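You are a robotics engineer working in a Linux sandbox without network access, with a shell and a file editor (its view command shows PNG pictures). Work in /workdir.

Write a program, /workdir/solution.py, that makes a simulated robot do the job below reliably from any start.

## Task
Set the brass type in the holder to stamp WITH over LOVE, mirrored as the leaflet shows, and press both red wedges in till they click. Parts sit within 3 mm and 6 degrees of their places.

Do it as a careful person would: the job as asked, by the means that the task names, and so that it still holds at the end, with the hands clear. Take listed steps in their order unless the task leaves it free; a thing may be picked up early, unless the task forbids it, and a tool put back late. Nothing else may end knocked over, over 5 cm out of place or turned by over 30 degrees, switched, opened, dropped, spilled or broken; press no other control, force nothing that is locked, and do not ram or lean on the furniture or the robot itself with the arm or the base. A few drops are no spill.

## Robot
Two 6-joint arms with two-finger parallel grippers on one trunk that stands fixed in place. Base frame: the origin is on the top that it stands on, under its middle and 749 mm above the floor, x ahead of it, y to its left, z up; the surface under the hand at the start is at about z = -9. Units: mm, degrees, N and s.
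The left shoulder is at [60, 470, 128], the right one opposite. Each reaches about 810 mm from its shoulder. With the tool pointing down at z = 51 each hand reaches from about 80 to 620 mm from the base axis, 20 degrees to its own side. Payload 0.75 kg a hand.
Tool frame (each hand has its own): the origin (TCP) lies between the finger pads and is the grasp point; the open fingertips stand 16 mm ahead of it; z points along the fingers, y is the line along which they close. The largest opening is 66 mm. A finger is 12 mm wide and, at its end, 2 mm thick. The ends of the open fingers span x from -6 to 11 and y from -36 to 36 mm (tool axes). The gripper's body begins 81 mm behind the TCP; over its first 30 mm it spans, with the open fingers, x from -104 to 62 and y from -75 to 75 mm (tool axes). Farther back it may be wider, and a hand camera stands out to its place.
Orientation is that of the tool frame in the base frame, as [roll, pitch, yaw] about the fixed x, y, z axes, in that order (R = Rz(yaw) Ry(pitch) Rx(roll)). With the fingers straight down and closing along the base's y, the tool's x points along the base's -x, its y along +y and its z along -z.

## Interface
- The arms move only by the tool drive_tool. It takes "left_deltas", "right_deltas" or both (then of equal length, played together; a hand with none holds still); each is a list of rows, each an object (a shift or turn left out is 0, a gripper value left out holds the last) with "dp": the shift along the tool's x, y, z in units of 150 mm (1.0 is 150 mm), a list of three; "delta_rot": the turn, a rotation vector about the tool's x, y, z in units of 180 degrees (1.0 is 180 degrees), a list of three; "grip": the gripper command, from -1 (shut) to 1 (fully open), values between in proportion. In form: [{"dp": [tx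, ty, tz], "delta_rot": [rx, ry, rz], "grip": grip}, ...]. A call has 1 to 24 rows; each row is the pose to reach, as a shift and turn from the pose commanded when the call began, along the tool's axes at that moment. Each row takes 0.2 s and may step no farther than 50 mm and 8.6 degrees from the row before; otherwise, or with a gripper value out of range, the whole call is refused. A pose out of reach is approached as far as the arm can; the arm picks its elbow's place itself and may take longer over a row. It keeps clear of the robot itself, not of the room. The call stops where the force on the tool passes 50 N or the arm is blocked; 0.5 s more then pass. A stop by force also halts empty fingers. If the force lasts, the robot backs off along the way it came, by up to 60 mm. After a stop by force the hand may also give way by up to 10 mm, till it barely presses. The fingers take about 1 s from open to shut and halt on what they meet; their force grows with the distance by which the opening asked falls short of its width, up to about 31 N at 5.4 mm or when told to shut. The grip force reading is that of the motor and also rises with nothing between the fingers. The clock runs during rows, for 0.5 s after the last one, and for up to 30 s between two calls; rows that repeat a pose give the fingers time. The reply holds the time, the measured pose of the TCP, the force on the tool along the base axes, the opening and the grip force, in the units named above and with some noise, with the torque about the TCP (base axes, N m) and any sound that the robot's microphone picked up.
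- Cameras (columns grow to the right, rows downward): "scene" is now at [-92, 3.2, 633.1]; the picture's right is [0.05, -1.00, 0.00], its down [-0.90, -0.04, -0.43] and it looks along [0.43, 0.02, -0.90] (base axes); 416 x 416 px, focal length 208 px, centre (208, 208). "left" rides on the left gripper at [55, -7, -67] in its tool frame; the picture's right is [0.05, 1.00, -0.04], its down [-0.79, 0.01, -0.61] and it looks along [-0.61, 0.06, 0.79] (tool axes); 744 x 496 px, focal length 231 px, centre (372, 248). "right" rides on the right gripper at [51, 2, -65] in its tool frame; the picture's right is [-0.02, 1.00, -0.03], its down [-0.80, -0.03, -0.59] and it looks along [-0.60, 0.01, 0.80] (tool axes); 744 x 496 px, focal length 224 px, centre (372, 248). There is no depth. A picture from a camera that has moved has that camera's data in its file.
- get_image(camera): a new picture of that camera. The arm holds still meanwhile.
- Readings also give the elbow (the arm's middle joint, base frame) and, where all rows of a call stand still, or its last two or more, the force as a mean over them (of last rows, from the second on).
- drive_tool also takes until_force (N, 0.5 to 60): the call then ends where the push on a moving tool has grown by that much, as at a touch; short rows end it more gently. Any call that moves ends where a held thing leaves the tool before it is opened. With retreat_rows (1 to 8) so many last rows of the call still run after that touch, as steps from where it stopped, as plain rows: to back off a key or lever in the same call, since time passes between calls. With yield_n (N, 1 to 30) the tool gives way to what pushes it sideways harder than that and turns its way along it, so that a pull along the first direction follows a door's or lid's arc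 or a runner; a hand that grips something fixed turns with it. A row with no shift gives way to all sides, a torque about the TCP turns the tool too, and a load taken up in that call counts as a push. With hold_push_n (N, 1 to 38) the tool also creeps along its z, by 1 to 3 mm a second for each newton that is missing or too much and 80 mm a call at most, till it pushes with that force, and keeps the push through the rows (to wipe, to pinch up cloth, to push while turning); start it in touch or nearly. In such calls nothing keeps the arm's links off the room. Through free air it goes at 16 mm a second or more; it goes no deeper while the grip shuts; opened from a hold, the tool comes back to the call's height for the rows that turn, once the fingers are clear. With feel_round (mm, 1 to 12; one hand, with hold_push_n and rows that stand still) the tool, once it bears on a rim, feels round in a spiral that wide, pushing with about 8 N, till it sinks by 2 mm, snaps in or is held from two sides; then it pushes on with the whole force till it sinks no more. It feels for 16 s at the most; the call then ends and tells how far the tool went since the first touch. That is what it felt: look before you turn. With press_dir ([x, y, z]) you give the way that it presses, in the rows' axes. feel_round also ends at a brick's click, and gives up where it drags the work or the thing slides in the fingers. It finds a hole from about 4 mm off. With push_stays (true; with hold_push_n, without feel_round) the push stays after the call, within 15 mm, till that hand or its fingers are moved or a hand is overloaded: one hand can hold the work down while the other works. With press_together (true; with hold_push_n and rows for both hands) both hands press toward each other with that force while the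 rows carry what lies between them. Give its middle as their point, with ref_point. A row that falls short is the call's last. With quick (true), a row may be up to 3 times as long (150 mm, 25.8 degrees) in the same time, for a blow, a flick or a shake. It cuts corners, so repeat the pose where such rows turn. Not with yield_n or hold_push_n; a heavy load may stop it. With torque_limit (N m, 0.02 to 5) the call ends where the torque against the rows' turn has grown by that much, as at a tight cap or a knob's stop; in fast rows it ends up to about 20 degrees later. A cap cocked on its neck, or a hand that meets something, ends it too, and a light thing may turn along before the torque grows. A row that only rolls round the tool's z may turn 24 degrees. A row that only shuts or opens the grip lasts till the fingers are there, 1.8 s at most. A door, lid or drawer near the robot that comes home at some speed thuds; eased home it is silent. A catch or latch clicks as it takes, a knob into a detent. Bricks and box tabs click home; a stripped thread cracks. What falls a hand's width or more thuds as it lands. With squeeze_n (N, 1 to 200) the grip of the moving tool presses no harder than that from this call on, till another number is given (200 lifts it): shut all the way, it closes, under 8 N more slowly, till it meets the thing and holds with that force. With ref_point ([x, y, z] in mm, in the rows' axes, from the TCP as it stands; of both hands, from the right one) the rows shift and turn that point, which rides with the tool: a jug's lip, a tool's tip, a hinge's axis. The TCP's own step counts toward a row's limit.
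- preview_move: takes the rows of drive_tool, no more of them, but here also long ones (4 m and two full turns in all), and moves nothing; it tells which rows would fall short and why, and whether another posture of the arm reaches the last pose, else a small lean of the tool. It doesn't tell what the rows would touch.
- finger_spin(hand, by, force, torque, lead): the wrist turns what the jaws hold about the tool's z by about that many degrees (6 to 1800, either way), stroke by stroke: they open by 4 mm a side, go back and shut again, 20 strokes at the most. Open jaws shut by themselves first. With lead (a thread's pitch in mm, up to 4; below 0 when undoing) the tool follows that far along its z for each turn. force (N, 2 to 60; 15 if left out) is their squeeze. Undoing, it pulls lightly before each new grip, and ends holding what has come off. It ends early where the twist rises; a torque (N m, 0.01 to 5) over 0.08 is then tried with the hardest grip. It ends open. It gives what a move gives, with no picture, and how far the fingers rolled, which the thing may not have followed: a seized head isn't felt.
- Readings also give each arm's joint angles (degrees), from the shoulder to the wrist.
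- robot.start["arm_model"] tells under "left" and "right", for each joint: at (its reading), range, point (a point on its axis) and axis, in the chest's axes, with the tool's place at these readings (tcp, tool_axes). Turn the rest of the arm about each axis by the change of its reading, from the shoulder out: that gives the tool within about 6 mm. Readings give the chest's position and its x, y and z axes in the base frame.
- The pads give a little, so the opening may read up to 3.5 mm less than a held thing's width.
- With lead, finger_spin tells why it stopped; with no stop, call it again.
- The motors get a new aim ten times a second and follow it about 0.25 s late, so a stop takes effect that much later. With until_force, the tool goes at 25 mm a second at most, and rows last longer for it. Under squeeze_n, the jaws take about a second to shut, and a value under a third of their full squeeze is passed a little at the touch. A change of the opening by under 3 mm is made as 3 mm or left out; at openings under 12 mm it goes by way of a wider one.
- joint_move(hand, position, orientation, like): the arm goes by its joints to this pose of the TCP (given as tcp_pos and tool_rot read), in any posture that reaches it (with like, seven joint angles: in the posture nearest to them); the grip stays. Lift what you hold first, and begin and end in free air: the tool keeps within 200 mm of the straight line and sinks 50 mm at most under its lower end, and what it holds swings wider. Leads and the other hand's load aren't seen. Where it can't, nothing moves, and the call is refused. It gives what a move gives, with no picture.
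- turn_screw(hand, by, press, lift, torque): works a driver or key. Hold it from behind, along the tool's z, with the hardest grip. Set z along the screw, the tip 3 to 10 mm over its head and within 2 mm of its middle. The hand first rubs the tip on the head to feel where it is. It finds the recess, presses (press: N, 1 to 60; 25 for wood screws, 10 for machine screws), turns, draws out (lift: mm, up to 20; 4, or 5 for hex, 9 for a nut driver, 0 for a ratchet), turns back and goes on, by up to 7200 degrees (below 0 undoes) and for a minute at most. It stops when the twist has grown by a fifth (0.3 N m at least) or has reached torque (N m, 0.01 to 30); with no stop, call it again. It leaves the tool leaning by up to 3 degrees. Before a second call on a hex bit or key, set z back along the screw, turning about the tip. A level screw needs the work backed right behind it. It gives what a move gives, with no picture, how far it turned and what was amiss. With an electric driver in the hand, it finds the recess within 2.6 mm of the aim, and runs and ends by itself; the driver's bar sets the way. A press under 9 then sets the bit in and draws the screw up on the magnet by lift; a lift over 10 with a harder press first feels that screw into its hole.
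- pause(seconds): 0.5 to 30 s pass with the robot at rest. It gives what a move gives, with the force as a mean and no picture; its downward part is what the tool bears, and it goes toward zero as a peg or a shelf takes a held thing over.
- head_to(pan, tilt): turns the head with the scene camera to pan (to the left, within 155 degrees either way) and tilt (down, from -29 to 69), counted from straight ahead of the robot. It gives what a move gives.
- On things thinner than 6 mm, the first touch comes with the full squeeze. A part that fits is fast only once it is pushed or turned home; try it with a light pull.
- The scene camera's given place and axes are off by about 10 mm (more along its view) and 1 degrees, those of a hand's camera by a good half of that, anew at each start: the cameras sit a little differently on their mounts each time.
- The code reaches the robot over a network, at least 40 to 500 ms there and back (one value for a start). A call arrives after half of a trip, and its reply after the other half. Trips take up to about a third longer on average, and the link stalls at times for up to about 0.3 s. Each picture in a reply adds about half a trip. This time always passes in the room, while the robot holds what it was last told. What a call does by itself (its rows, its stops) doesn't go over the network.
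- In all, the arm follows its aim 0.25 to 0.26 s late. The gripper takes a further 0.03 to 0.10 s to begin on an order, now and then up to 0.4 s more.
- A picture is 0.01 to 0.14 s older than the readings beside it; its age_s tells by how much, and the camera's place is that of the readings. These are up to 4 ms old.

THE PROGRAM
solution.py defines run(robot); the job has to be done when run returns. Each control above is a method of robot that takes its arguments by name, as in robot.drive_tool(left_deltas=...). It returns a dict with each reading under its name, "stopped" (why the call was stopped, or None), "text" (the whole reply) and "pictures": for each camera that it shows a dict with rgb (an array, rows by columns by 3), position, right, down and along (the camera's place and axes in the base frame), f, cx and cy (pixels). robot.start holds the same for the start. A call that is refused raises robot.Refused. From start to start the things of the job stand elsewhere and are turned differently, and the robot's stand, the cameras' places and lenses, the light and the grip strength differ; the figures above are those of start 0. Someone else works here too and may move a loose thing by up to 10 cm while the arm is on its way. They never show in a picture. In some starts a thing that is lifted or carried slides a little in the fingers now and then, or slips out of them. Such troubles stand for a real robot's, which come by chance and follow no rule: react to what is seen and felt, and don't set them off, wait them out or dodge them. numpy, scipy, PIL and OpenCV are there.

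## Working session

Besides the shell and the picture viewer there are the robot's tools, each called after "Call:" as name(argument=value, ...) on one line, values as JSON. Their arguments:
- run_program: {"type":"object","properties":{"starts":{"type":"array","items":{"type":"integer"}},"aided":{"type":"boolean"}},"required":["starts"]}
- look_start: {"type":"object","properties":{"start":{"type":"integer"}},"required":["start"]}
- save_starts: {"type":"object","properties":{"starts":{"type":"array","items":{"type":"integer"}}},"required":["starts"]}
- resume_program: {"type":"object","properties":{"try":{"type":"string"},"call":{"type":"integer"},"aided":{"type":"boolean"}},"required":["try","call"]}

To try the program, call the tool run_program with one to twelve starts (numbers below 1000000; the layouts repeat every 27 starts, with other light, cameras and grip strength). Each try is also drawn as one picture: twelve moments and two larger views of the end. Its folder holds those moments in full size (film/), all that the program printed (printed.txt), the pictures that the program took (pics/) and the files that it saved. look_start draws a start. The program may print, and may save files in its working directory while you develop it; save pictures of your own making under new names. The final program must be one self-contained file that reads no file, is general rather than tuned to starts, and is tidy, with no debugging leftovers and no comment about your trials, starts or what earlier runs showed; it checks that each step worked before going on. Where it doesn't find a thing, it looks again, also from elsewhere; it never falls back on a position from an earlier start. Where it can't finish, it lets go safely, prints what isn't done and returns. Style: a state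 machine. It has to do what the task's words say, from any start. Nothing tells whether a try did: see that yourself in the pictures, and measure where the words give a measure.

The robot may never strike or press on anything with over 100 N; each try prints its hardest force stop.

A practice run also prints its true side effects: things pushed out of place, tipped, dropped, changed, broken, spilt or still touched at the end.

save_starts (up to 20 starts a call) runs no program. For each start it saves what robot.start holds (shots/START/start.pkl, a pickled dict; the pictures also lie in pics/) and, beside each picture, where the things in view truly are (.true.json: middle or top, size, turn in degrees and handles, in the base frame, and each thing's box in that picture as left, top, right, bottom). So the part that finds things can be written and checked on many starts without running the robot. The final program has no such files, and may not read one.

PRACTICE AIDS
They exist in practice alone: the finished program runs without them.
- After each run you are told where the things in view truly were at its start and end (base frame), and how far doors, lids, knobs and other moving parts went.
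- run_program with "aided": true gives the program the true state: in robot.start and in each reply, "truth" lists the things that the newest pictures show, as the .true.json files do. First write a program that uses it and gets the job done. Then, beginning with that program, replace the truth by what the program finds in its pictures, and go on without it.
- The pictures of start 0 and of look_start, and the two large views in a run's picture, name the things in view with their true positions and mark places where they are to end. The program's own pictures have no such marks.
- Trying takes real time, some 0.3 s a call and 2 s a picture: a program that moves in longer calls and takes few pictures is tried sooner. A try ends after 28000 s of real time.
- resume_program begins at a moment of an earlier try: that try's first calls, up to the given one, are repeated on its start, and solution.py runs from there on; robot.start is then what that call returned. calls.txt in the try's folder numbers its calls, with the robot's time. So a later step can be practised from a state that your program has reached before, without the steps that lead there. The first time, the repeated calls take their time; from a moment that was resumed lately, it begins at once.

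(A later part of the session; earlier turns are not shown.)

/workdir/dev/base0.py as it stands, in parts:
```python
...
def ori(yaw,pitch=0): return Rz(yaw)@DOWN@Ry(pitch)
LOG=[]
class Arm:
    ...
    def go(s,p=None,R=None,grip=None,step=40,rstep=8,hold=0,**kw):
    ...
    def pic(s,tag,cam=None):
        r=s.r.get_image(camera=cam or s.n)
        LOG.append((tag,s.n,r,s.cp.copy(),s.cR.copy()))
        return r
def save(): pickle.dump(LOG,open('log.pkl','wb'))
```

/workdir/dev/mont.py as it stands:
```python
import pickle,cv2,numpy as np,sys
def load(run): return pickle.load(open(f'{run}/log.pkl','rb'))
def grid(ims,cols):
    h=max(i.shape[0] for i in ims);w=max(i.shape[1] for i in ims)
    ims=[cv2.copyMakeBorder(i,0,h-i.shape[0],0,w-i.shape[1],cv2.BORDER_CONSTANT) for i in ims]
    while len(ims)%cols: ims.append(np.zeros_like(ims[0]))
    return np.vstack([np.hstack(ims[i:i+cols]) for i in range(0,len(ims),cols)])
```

View /workdir/v/a.png

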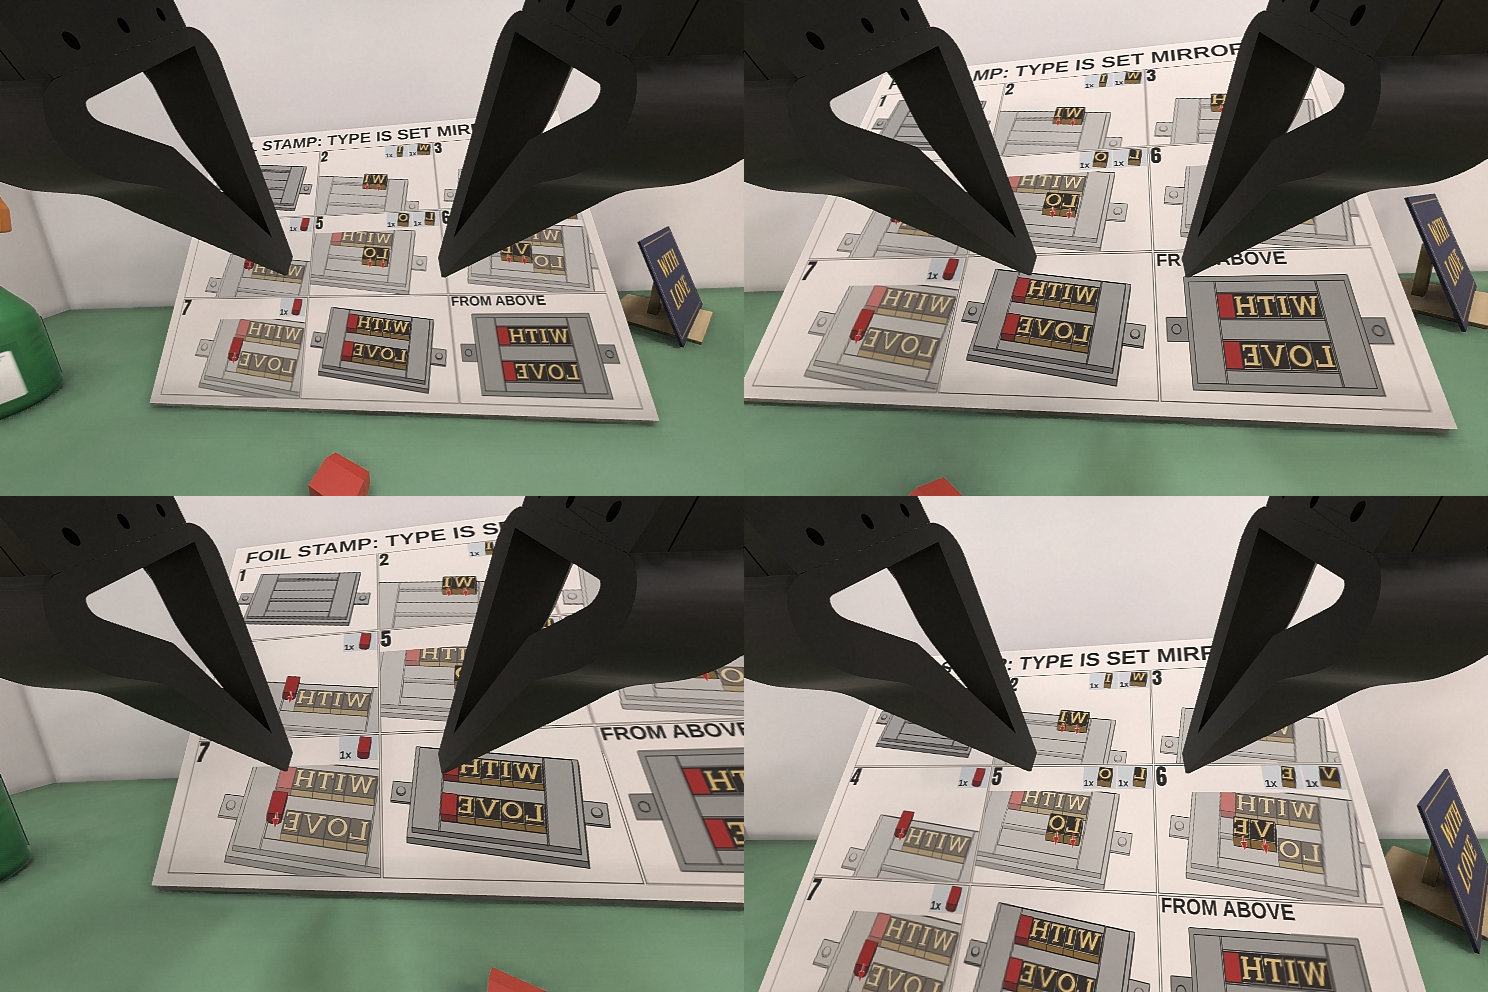

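View /workdir/v/b.png

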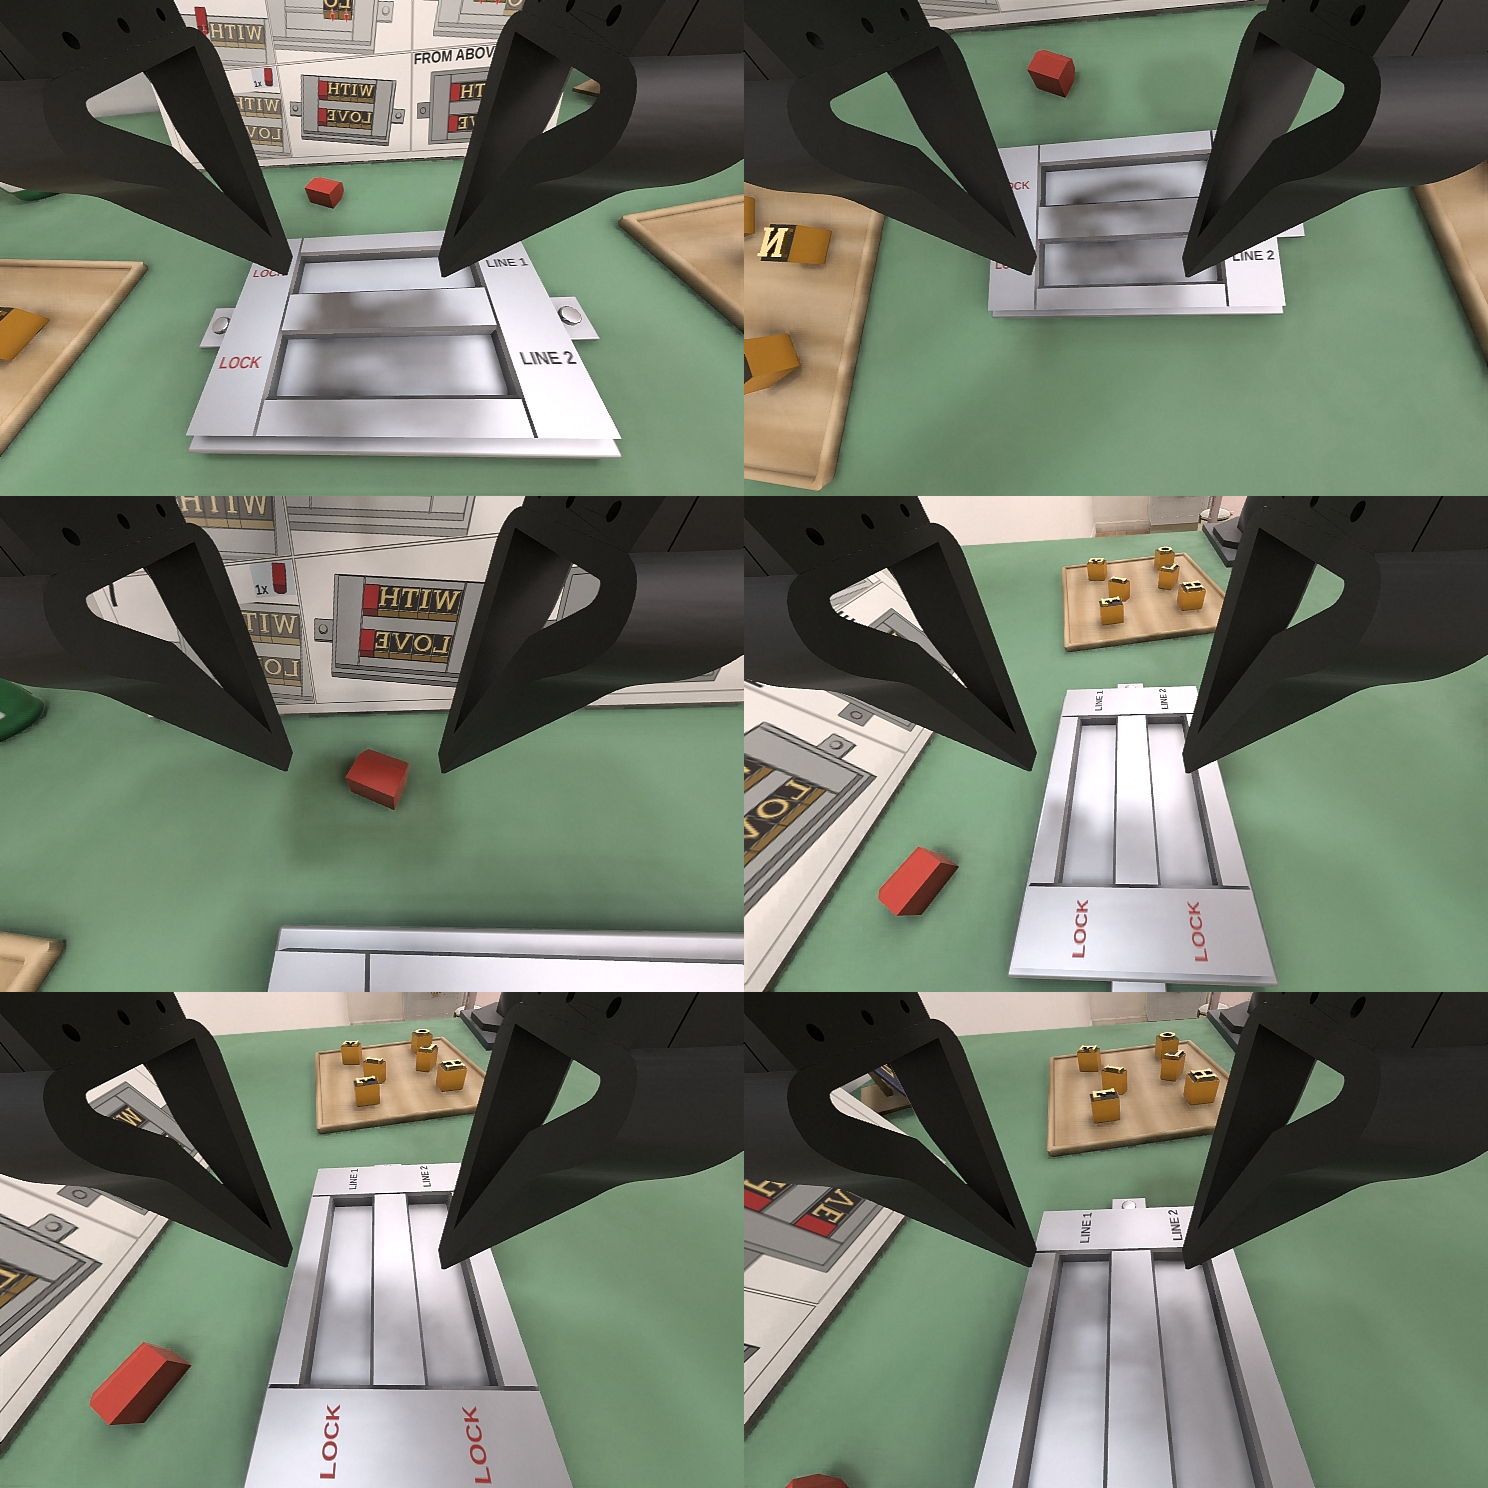

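View /workdir/v/c.png

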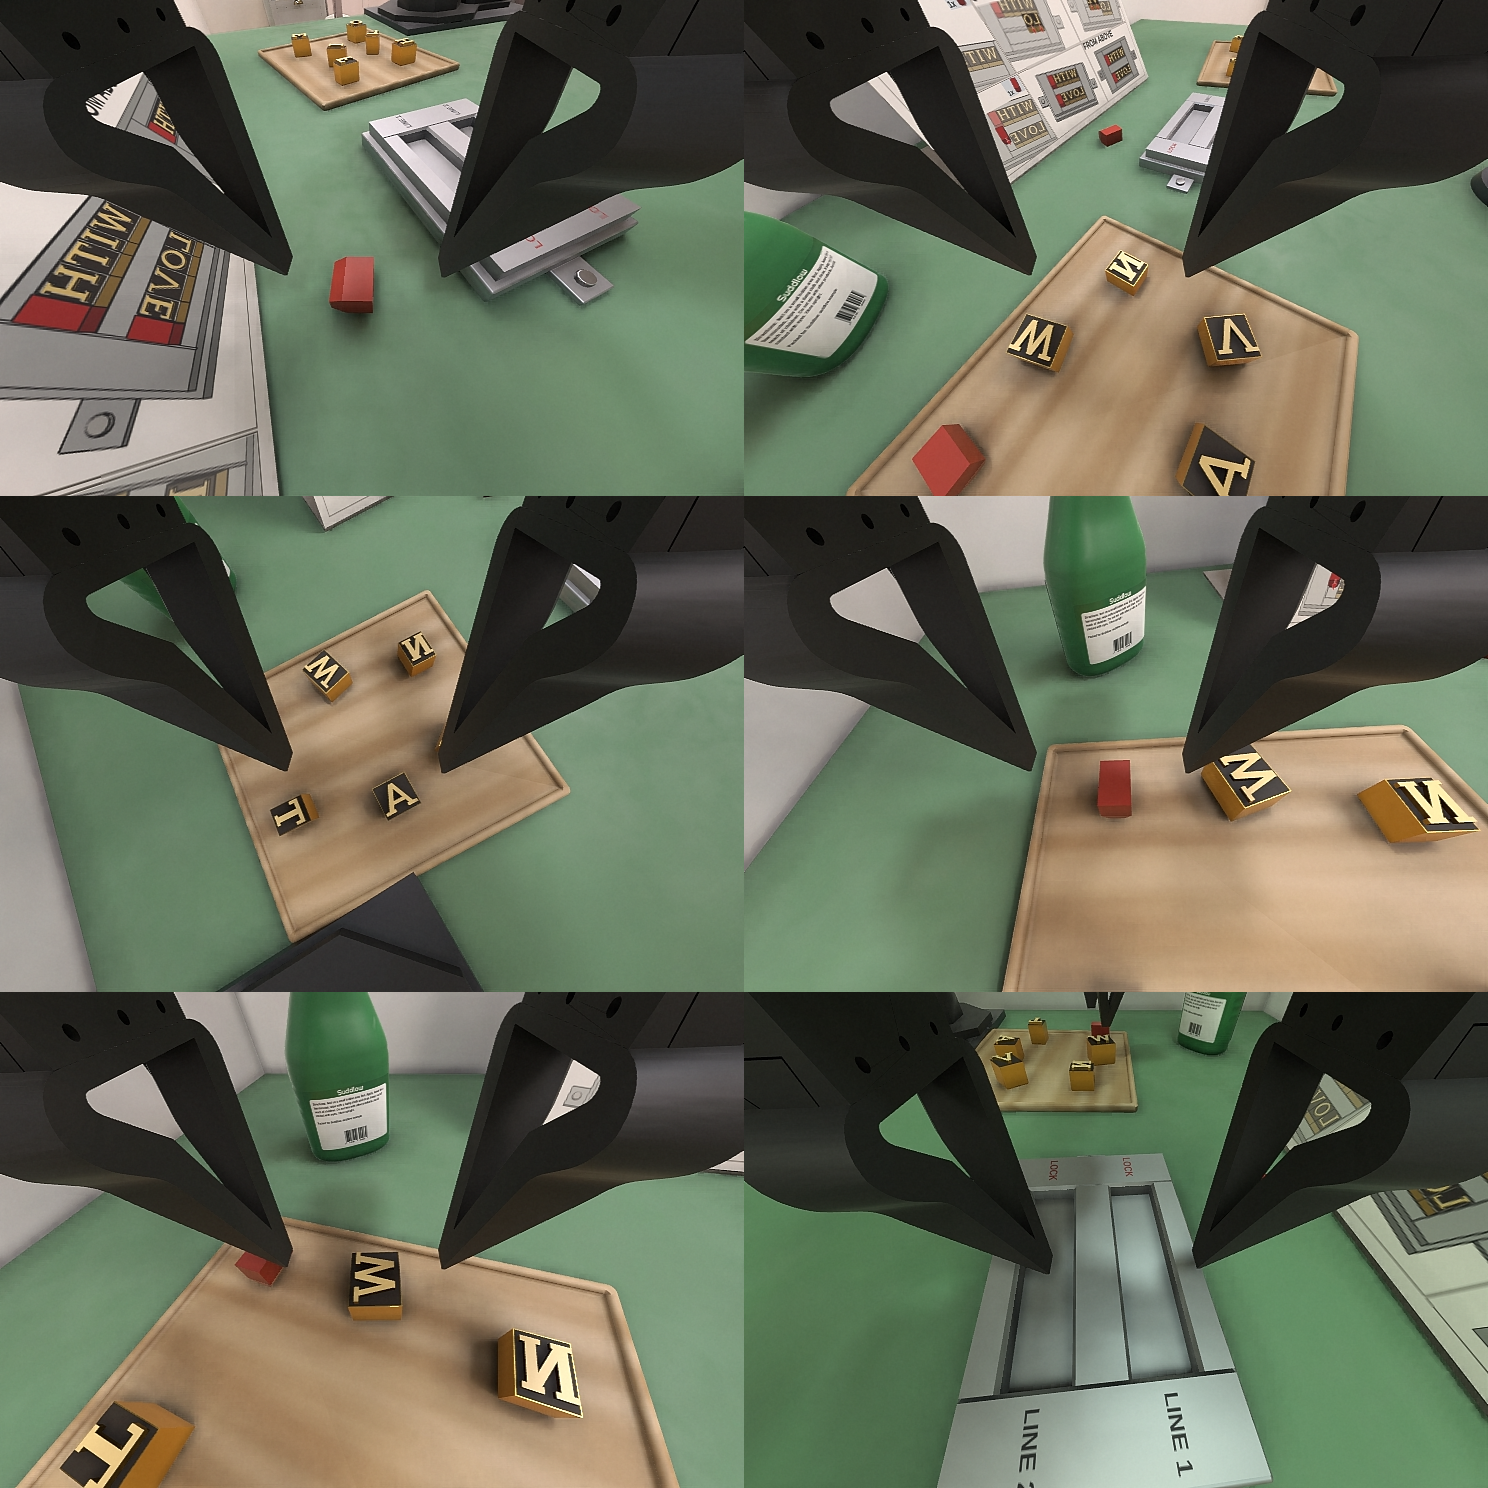

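```bash
cd /workdir; python3 - <<'E'
import sys;sys.path.insert(0,'dev')
from mont import *
L=load('runs/004_start0')
im=lambda i:list(L[i][2]['pictures'].values())[0]['rgb'][::-1,::-1,::-1].copy()
def z(i,x,y,w,h,s): return cv2.resize(im(i)[y:y+h,x:x+w],None,fx=s,fy=s,interpolation=cv2.INTER_CUBIC)
cv2.imwrite('v/a.png',grid([z(12,310,240,90,90,5),z(9,80,335,112,112,4),z(3,335,240,90,90,5),z(15,330,245,90,90,5),z(5,440,265,150,150,3),z(6,240,235,150,150,3)],3))
cv2.imwrite('v/b.png',grid([z(9,250,190,300,230,3),z(10,240,230,300,266,3),z(12,350,90,300,230,3),z(1,230,225,300,230,3)],2))
E
```

```text
(no output)
```

View /workdir/v/a.png

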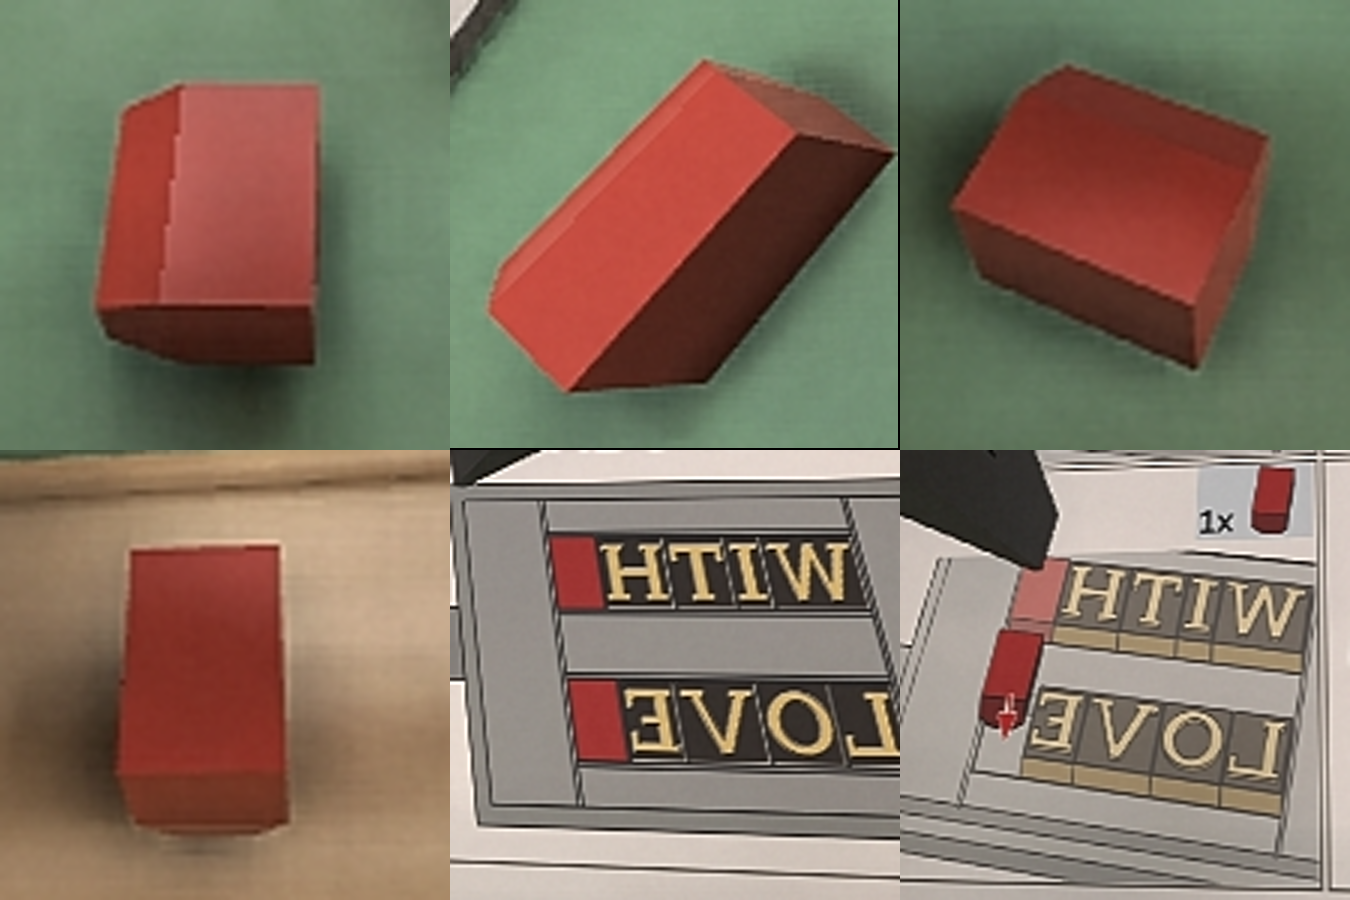

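View /workdir/v/b.png

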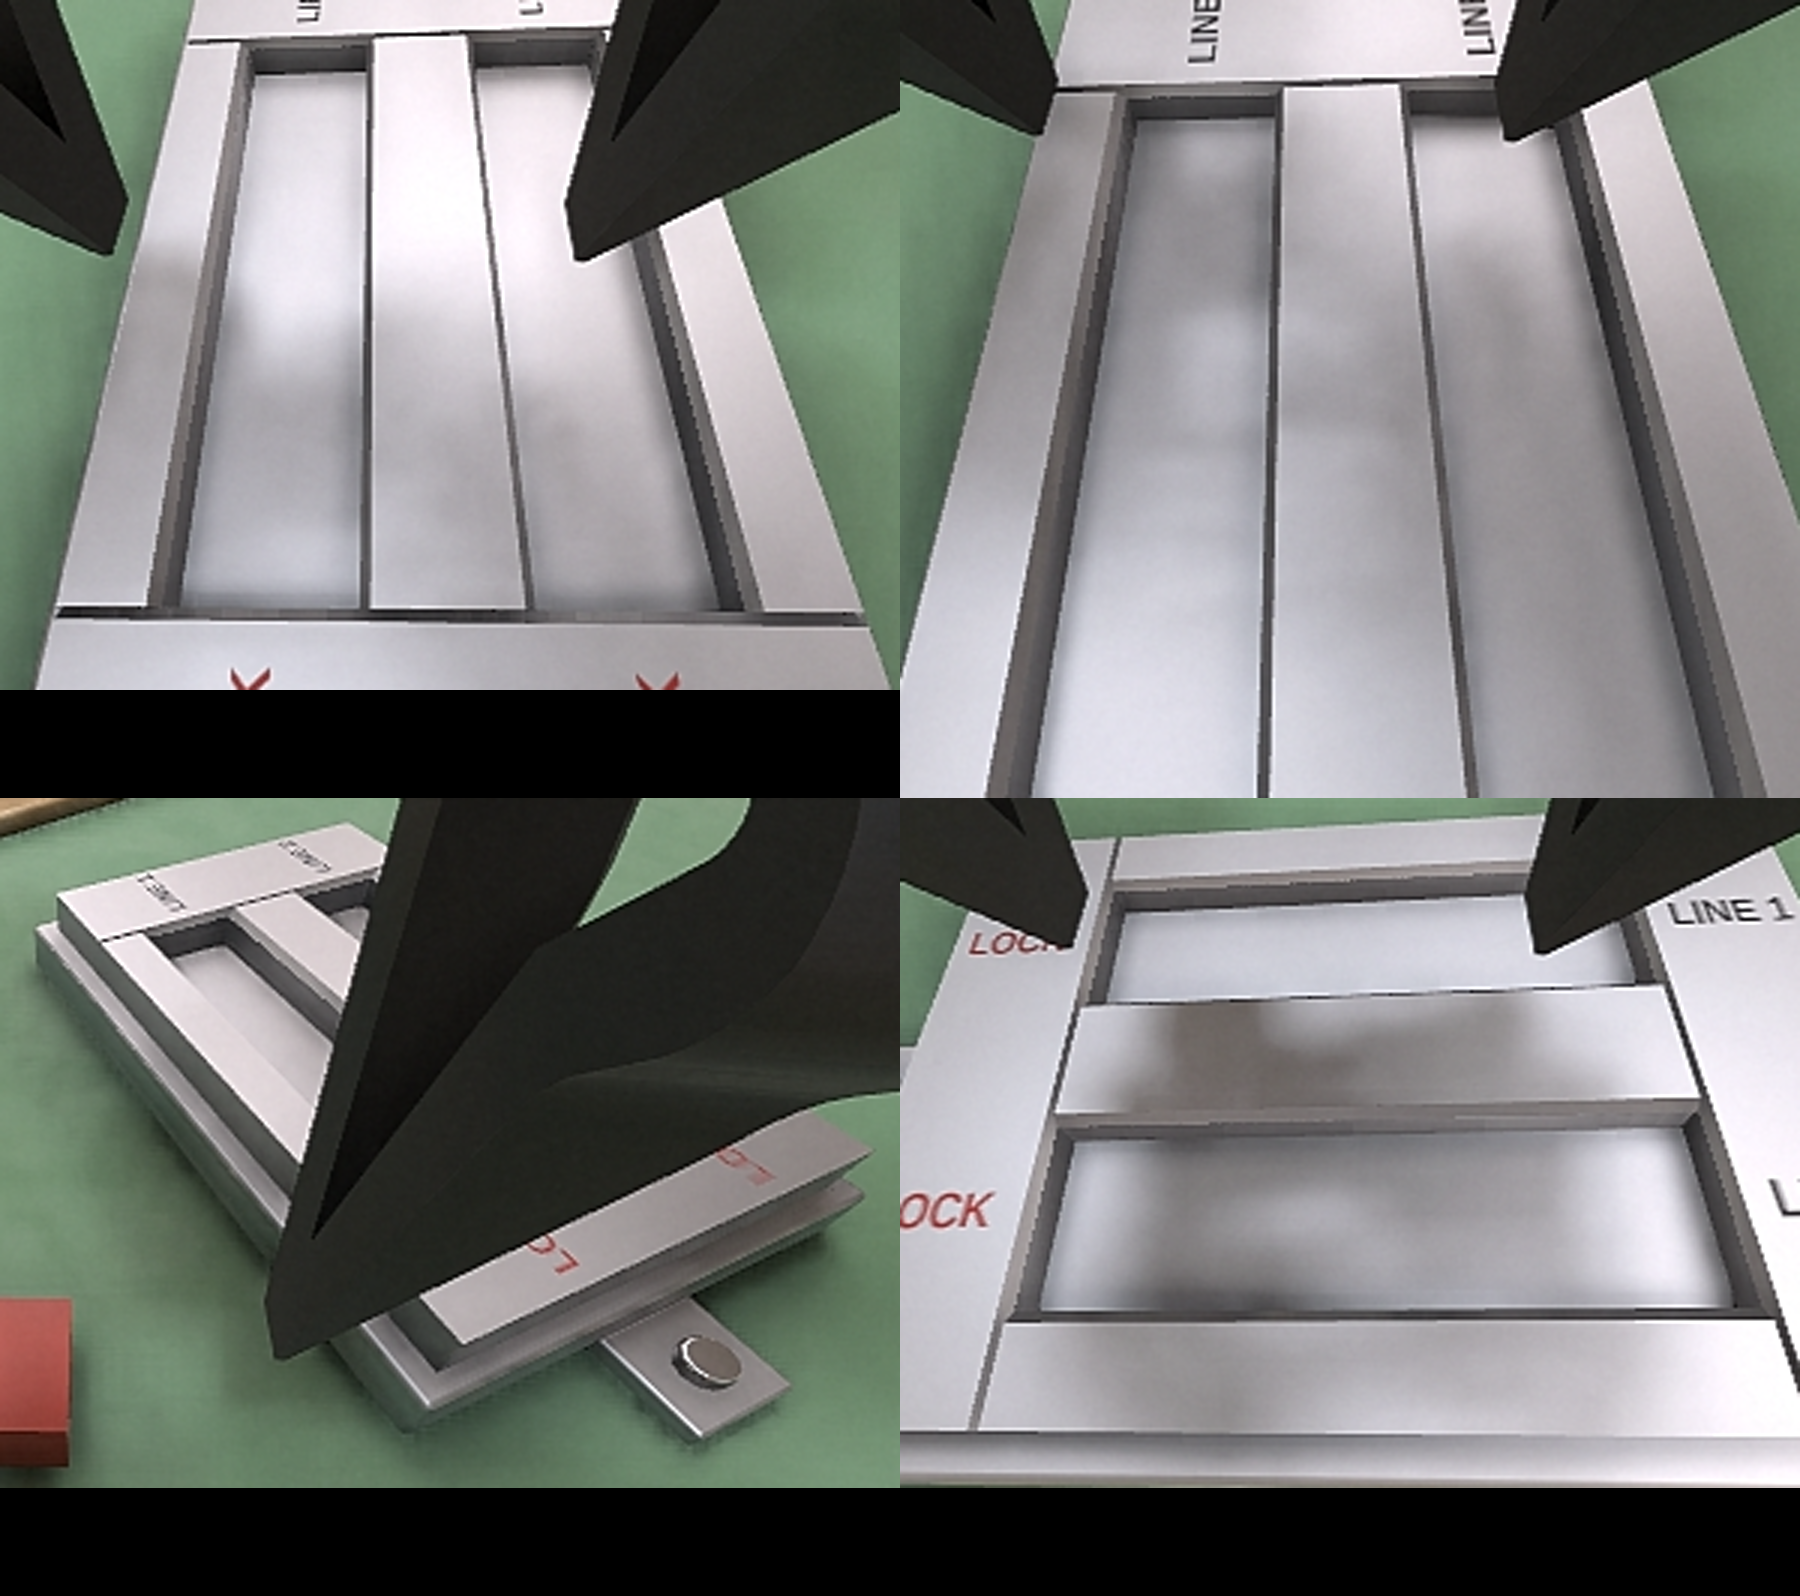

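```bash
cd /workdir; cat > dev/kin.py <<'E'
import numpy as np
from scipy.spatial.transform import Rotation as Rot
def rpy(a): return Rot.from_euler('xyz',a,degrees=True).as_matrix()
def rz(a): c,s=np.cos(a),np.sin(a);return np.array([[c,-s,0],[s,c,0],[0,0,1]])
def ry(a): c,s=np.cos(a),np.sin(a);return np.array([[c,0,s],[0,1,0],[-s,0,c]])
def rx(a): c,s=np.cos(a),np.sin(a);return np.array([[1,0,0],[0,c,-s],[0,s,c]])
SH={'left':np.array([60,470,128.]),'right':np.array([60,-470,128.])}
L1=np.hypot(300,59.55);A1=np.arctan2(59.55,300);L2=300.;L3=199.7
def fk(side,q):
    R=rz(q[0]);p=SH[side]+R@ry(q[1]+A1)@[0,0,L1]
    R=R@ry(q[1]+q[2]);p=p+R@[0,0,L2]
    R=R@rz(q[3])@ry(q[4])@rz(q[5])
    return p+R@[0,0,L3],R
def ik(side,p,R):
    w=p-R[:,2]*L3-SH[side];q0=np.arctan2(w[1],w[0]);r=np.hypot(w[0],w[1]);d=np.linalg.norm(w)
    b=np.arccos(np.clip((d*d-L1*L1-L2*L2)/(2*L1*L2),-1,1))
    u=np.arctan2(r,w[2])-np.arctan2(L2*np.sin(b),L1+L2*np.cos(b))
    M=(rz(q0)@ry(u+b)).T@R
    return np.array([q0,u-A1,b+A1,np.arctan2(M[1,2],M[0,2]),np.arccos(np.clip(M[2,2],-1,1)),np.arctan2(M[2,1],-M[2,0])])
E
python3 - <<'E'
import sys;sys.path.insert(0,'dev')
from kin import *
print(np.degrees(ik('left',np.array([351.3, 326.2, 274.4]),rpy([179.5, -0.7, 179.9]))))
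print(np.degrees(ik('left',np.array([327.8, 64.4, 118.7]),rpy([179.2, -0.2, 179.7]))))
print(np.degrees(ik('right',np.array([318.9, -148.7, 228.3]),rpy([-179.5, -0.7, -179.8]))))
E
cat dev/base0.py dev/kin.py > solution.py; cat >> solution.py <<'E'
def show(s,tag=''):
    r=s.last
    qc=np.degrees(ik(s.n,s.cp,s.cR));q=np.degrees(ik(s.n,s.p,s.R))
    dq=q-getattr(s,'q',q);s.q=q
    np.set_printoptions(precision=2,suppress=True,linewidth=250,floatmode='fixed',sign=' ')
    print(s.n[0],r['time'],'err',s.p-s.cp,'qerr',q-qc,'moved',dq,'F',r[s.n+'_force'],r[s.n+'_opening'],r['stopped'])
    LOG.append(('move',s.n,r,s.cp.copy(),s.cR.copy()))
Arm.show=show
def run(robot):
    L=Arm(robot,'left');R=Arm(robot,'right')
    L.go([280,60,150],ori(0))
    for p,pit in (([290,-170,200],-45),([290,-170,260],-45),([330,-110,260],-45),([240,-90,210],-50)):
        R.go(p,ori(90,pit));R.pic('gripper')
    R.go([290,-200,260],ori(90,-45))
    L.go(None,ori(90));R.pic('gripper')
    L.go(None,ori(0))
    L.go(None,ori(-90));R.pic('gripper')
    L.go(grip=26,hold=5);R.pic('gripper')
    R.go([280,-70,140],ori(90,-50));R.pic('gripper')
    L.go([280,120,150]);L.go(None,ori(0));L.go([280,40,150]);R.pic('gripper')
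    R.go([290,-300,200],ori(0,0))
    L.go([330,30,60],ori(0,30))
    for g in (66,50,40,26,14,0,66):
        L.go(grip=g,hold=5);L.pic('fingers%d'%g)
    L.go([330,30,70],ori(-90))
    for ax in range(3):
        for sg in (1,-1,-1,1):
            for k in range(4):
                d=np.zeros(3);d[ax]=sg*2.5
                L.go(L.cp+d)
    L.go(hold=10);L.go(hold=10)
    L.go([300,250,200],ori(0))
    save()
E
```

```text
[-26.35848747  -5.45874156  87.4546632    0.14039508  98.85301925
 -26.23485397]
[-56.67853224  27.77585649  71.29616921   0.2793458   81.70498349
 -56.41931166]
[51.02873549 11.06124999 75.69486709  0.22740765 94.07363278 50.8401933 ]
```

Call:
run_program(starts=[0], aided=true)

```text
start 0: the program ran to its end; ended at 115 s after 91 calls; force stops 0; side effects: none; picture: runs/005_start0/film.png
truly, at the start (base frame, mm): letter w type middle [339.0, 341.0, 8.0], turned 14.0 degrees; letter i type middle [338.0, -258.0, 8.0], turned -118.0 degrees; letter t type middle [250.0, 419.0, 8.0], turned 175.0 degrees; letter h type middle [248.0, -228.0, 8.0], turned 98.0 degrees; letter l type middle [269.0, -291.0, 8.0], turned 153.0 degrees; letter o type middle [269.0, -361.0, 8.0], turned -166.0 degrees; letter v type middle [233.0, 279.0, 8.0], turned 35.0 degrees; letter e type middle [373.0, -330.0, 8.0], turned -100.0 degrees; locking wedge middle [443.0, 82.0, -1.0], turned -25.0 degrees; locking wedge middle [341.0, 411.0, 7.0], turned -95.0 degrees; glue remover bottle middle [502.0, 401.0, 104.0], turned 125.0 degrees; letter n type middle [315.0, 266.0, 7.0], turned -93.0 degrees; wooden type tray middle [270.0, 342.0, -5.0], turned -93.0 degrees; wooden type tray middle [311.0, -278.0, -5.0], turned -80.0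 degrees; letter a type middle [222.0, 344.0, 7.0], turned -93.0 degrees; letter f type middle [346.0, -198.0, 8.0], turned -80.0 degrees
truly, at the end (base frame, mm): letter w type middle [339.0, 341.0, 8.0], turned 14.0 degrees; letter i type middle [338.0, -258.0, 8.0], turned -118.0 degrees; letter t type middle [250.0, 419.0, 8.0], turned 175.0 degrees; letter h type middle [248.0, -228.0, 8.0], turned 98.0 degrees; letter l type middle [269.0, -291.0, 8.0], turned 153.0 degrees; letter o type middle [269.0, -361.0, 8.0], turned -166.0 degrees; letter v type middle [233.0, 279.0, 8.0], turned 35.0 degrees; letter e type middle [373.0, -330.0, 8.0], turned -100.0 degrees; locking wedge middle [443.0, 82.0, -1.0], turned -25.0 degrees; locking wedge middle [341.0, 411.0, 7.0], turned -95.0 degrees; letter n type middle [315.0, 266.0, 7.0], turned -93.0 degrees; wooden type tray middle [311.0, -278.0, -5.0], turned -80.0 degrees; letter f type middle [346.0, -198.0, 8.0], turned -80.0 degrees; wooden type tray middle [270.0, 342.0, -5.0], turned -93.0 degrees; letter a type middle [222.0, 344.0, 7.0], turned -93.0 degrees; glue remover bottle middle [502.0, 401.0, 104.0], turned 125.0 degrees
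 0.34  0.03 -0.41] moved [ 0.01 -0.20  0.07  0.02  0.35  0.00] F [0.3, -2.0, -6.8] 65.7 None
l 94.3 err [ -1.20   2.20 -17.10] qerr [-0.14  1.83  0.13  0.39  0.03 -0.43] moved [-0.01  0.05 -0.37  0.05  0.40 -0.02] F [-0.3, -0.5, -7.9] 65.7 None
l 95.3 err [ -1.10   2.20 -14.50] qerr [-0.13  1.72 -0.19  0.39  0.45 -0.42] moved [ 0.01  0.01 -0.03  0.00  0.02  0.01] F [0.6, -2.8, -5.5] 65.7 None
l 96.2 err [ -0.70   1.20 -12.10] qerr [-0.12  1.60 -0.46  0.32  0.53 -0.40] moved [ 0.01  0.00  0.01 -0.07 -0.32  0.02] F [5.7, -10.0, -1.7] 65.7 None
l 97.2 err [ 0.10  0.20 -9.50] qerr [-0.11  1.48 -0.75  0.34  0.59 -0.39] moved [ 0.01 -0.00 -0.02  0.02 -0.34  0.01] F [9.0, -14.1, 0.3] 65.7 None
l 98.1 err [ 0.00  0.20 -8.50] qerr [-0.15  1.38 -0.78  0.43  0.66 -0.45] moved [-0.04  0.03  0.25  0.09 -0.32 -0.06] F [8.9, -15.9, -0.1] 65.7 None
l 99.1 err [ 0.00  0.40 -7.80] qerr [-0.12  1.25 -0.68  0.37  0.61 -0.41] moved [ 0.03 -0.01  0.37 -0.05 -0.44  0.04] F [8.2, -14.9, 1.3] 65.7 None
l 100.0 err [ 0.40 -0.20 -6.60] qerr [-0.11  1.18 -0.79  0.36  0.57 -0.39] moved [ 0.01  0.06  0.15 -0.02 -0.43  0.01] F [7.9, -13.5, 1.7] 65.7 None
l 101.0 err [ 0.70 -0.90 -4.30] qerr [-0.15  1.01 -0.94  0.43  0.62 -0.45] moved [-0.04 -0.03  0.10  0.07 -0.34 -0.05] F [6.7, -11.1, 2.7] 65.7 None
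l 101.9 err [ 0.30  0.00 -4.60] qerr [-0.10  0.85 -0.61  0.34  0.49 -0.38] moved [ 0.05 -0.02  0.58 -0.09 -0.51  0.06] F [5.6, -10.0, 1.1] 65.7 None
l 102.8 err [ 0.30  0.00 -7.10] qerr [-0.10  0.99 -0.36  0.34  0.11 -0.38] moved [ 0.00  0.00  0.00  0.00  0.00  0.00] F [1.8, -3.3, -2.2] 65.7 None
l 103.8 err [-0.20  0.90 -9.80] qerr [-0.12  1.15 -0.10  0.41  0.00 -0.42] moved [-0.02  0.02  0.00  0.07  0.28 -0.04] F [-0.5, 0.2, -3.8] 65.7 None
l 104.8 err [ -1.00   2.00 -12.10] qerr [-0.13  1.25  0.18  0.39 -0.02 -0.43] moved [-0.01 -0.03  0.02 -0.02  0.37 -0.00] F [-1.9, 2.2, -5.3] 65.7 None
l 105.7 err [ -1.30   2.50 -14.10] qerr [-0.13  1.39  0.32  0.41 -0.08 -0.44] moved [-0.01  0.01 -0.12  0.02  0.33 -0.01] F [-1.8, 3.2, -5.8] 65.7 None
l 108.6 err [ -1.30   2.50 -13.90] qerr [-0.13  1.38  0.30  0.41 -0.05 -0.44] moved [ 0.00 -0.01 -0.02 -0.00  0.03  0.00] F [-1.6, 2.3, -6.5] 65.7 None
l 111.6 err [ -1.30   2.50 -13.90] qerr [-0.13  1.38  0.30  0.41 -0.05 -0.44] moved [ 0.00  0.00  0.00  0.00  0.00  0.00] F [-2.7, 3.7, -6.8] 65.7 None
l 114.8 err [ 2.90 -2.60 -2.90] qerr [-0.08  0.87 -0.40  0.15 -0.34  0.20] moved [ 16.01 -42.39  34.61  -0.26   6.28 -73.41] F [7.9, -6.7, 1.8] 65.7 None
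```

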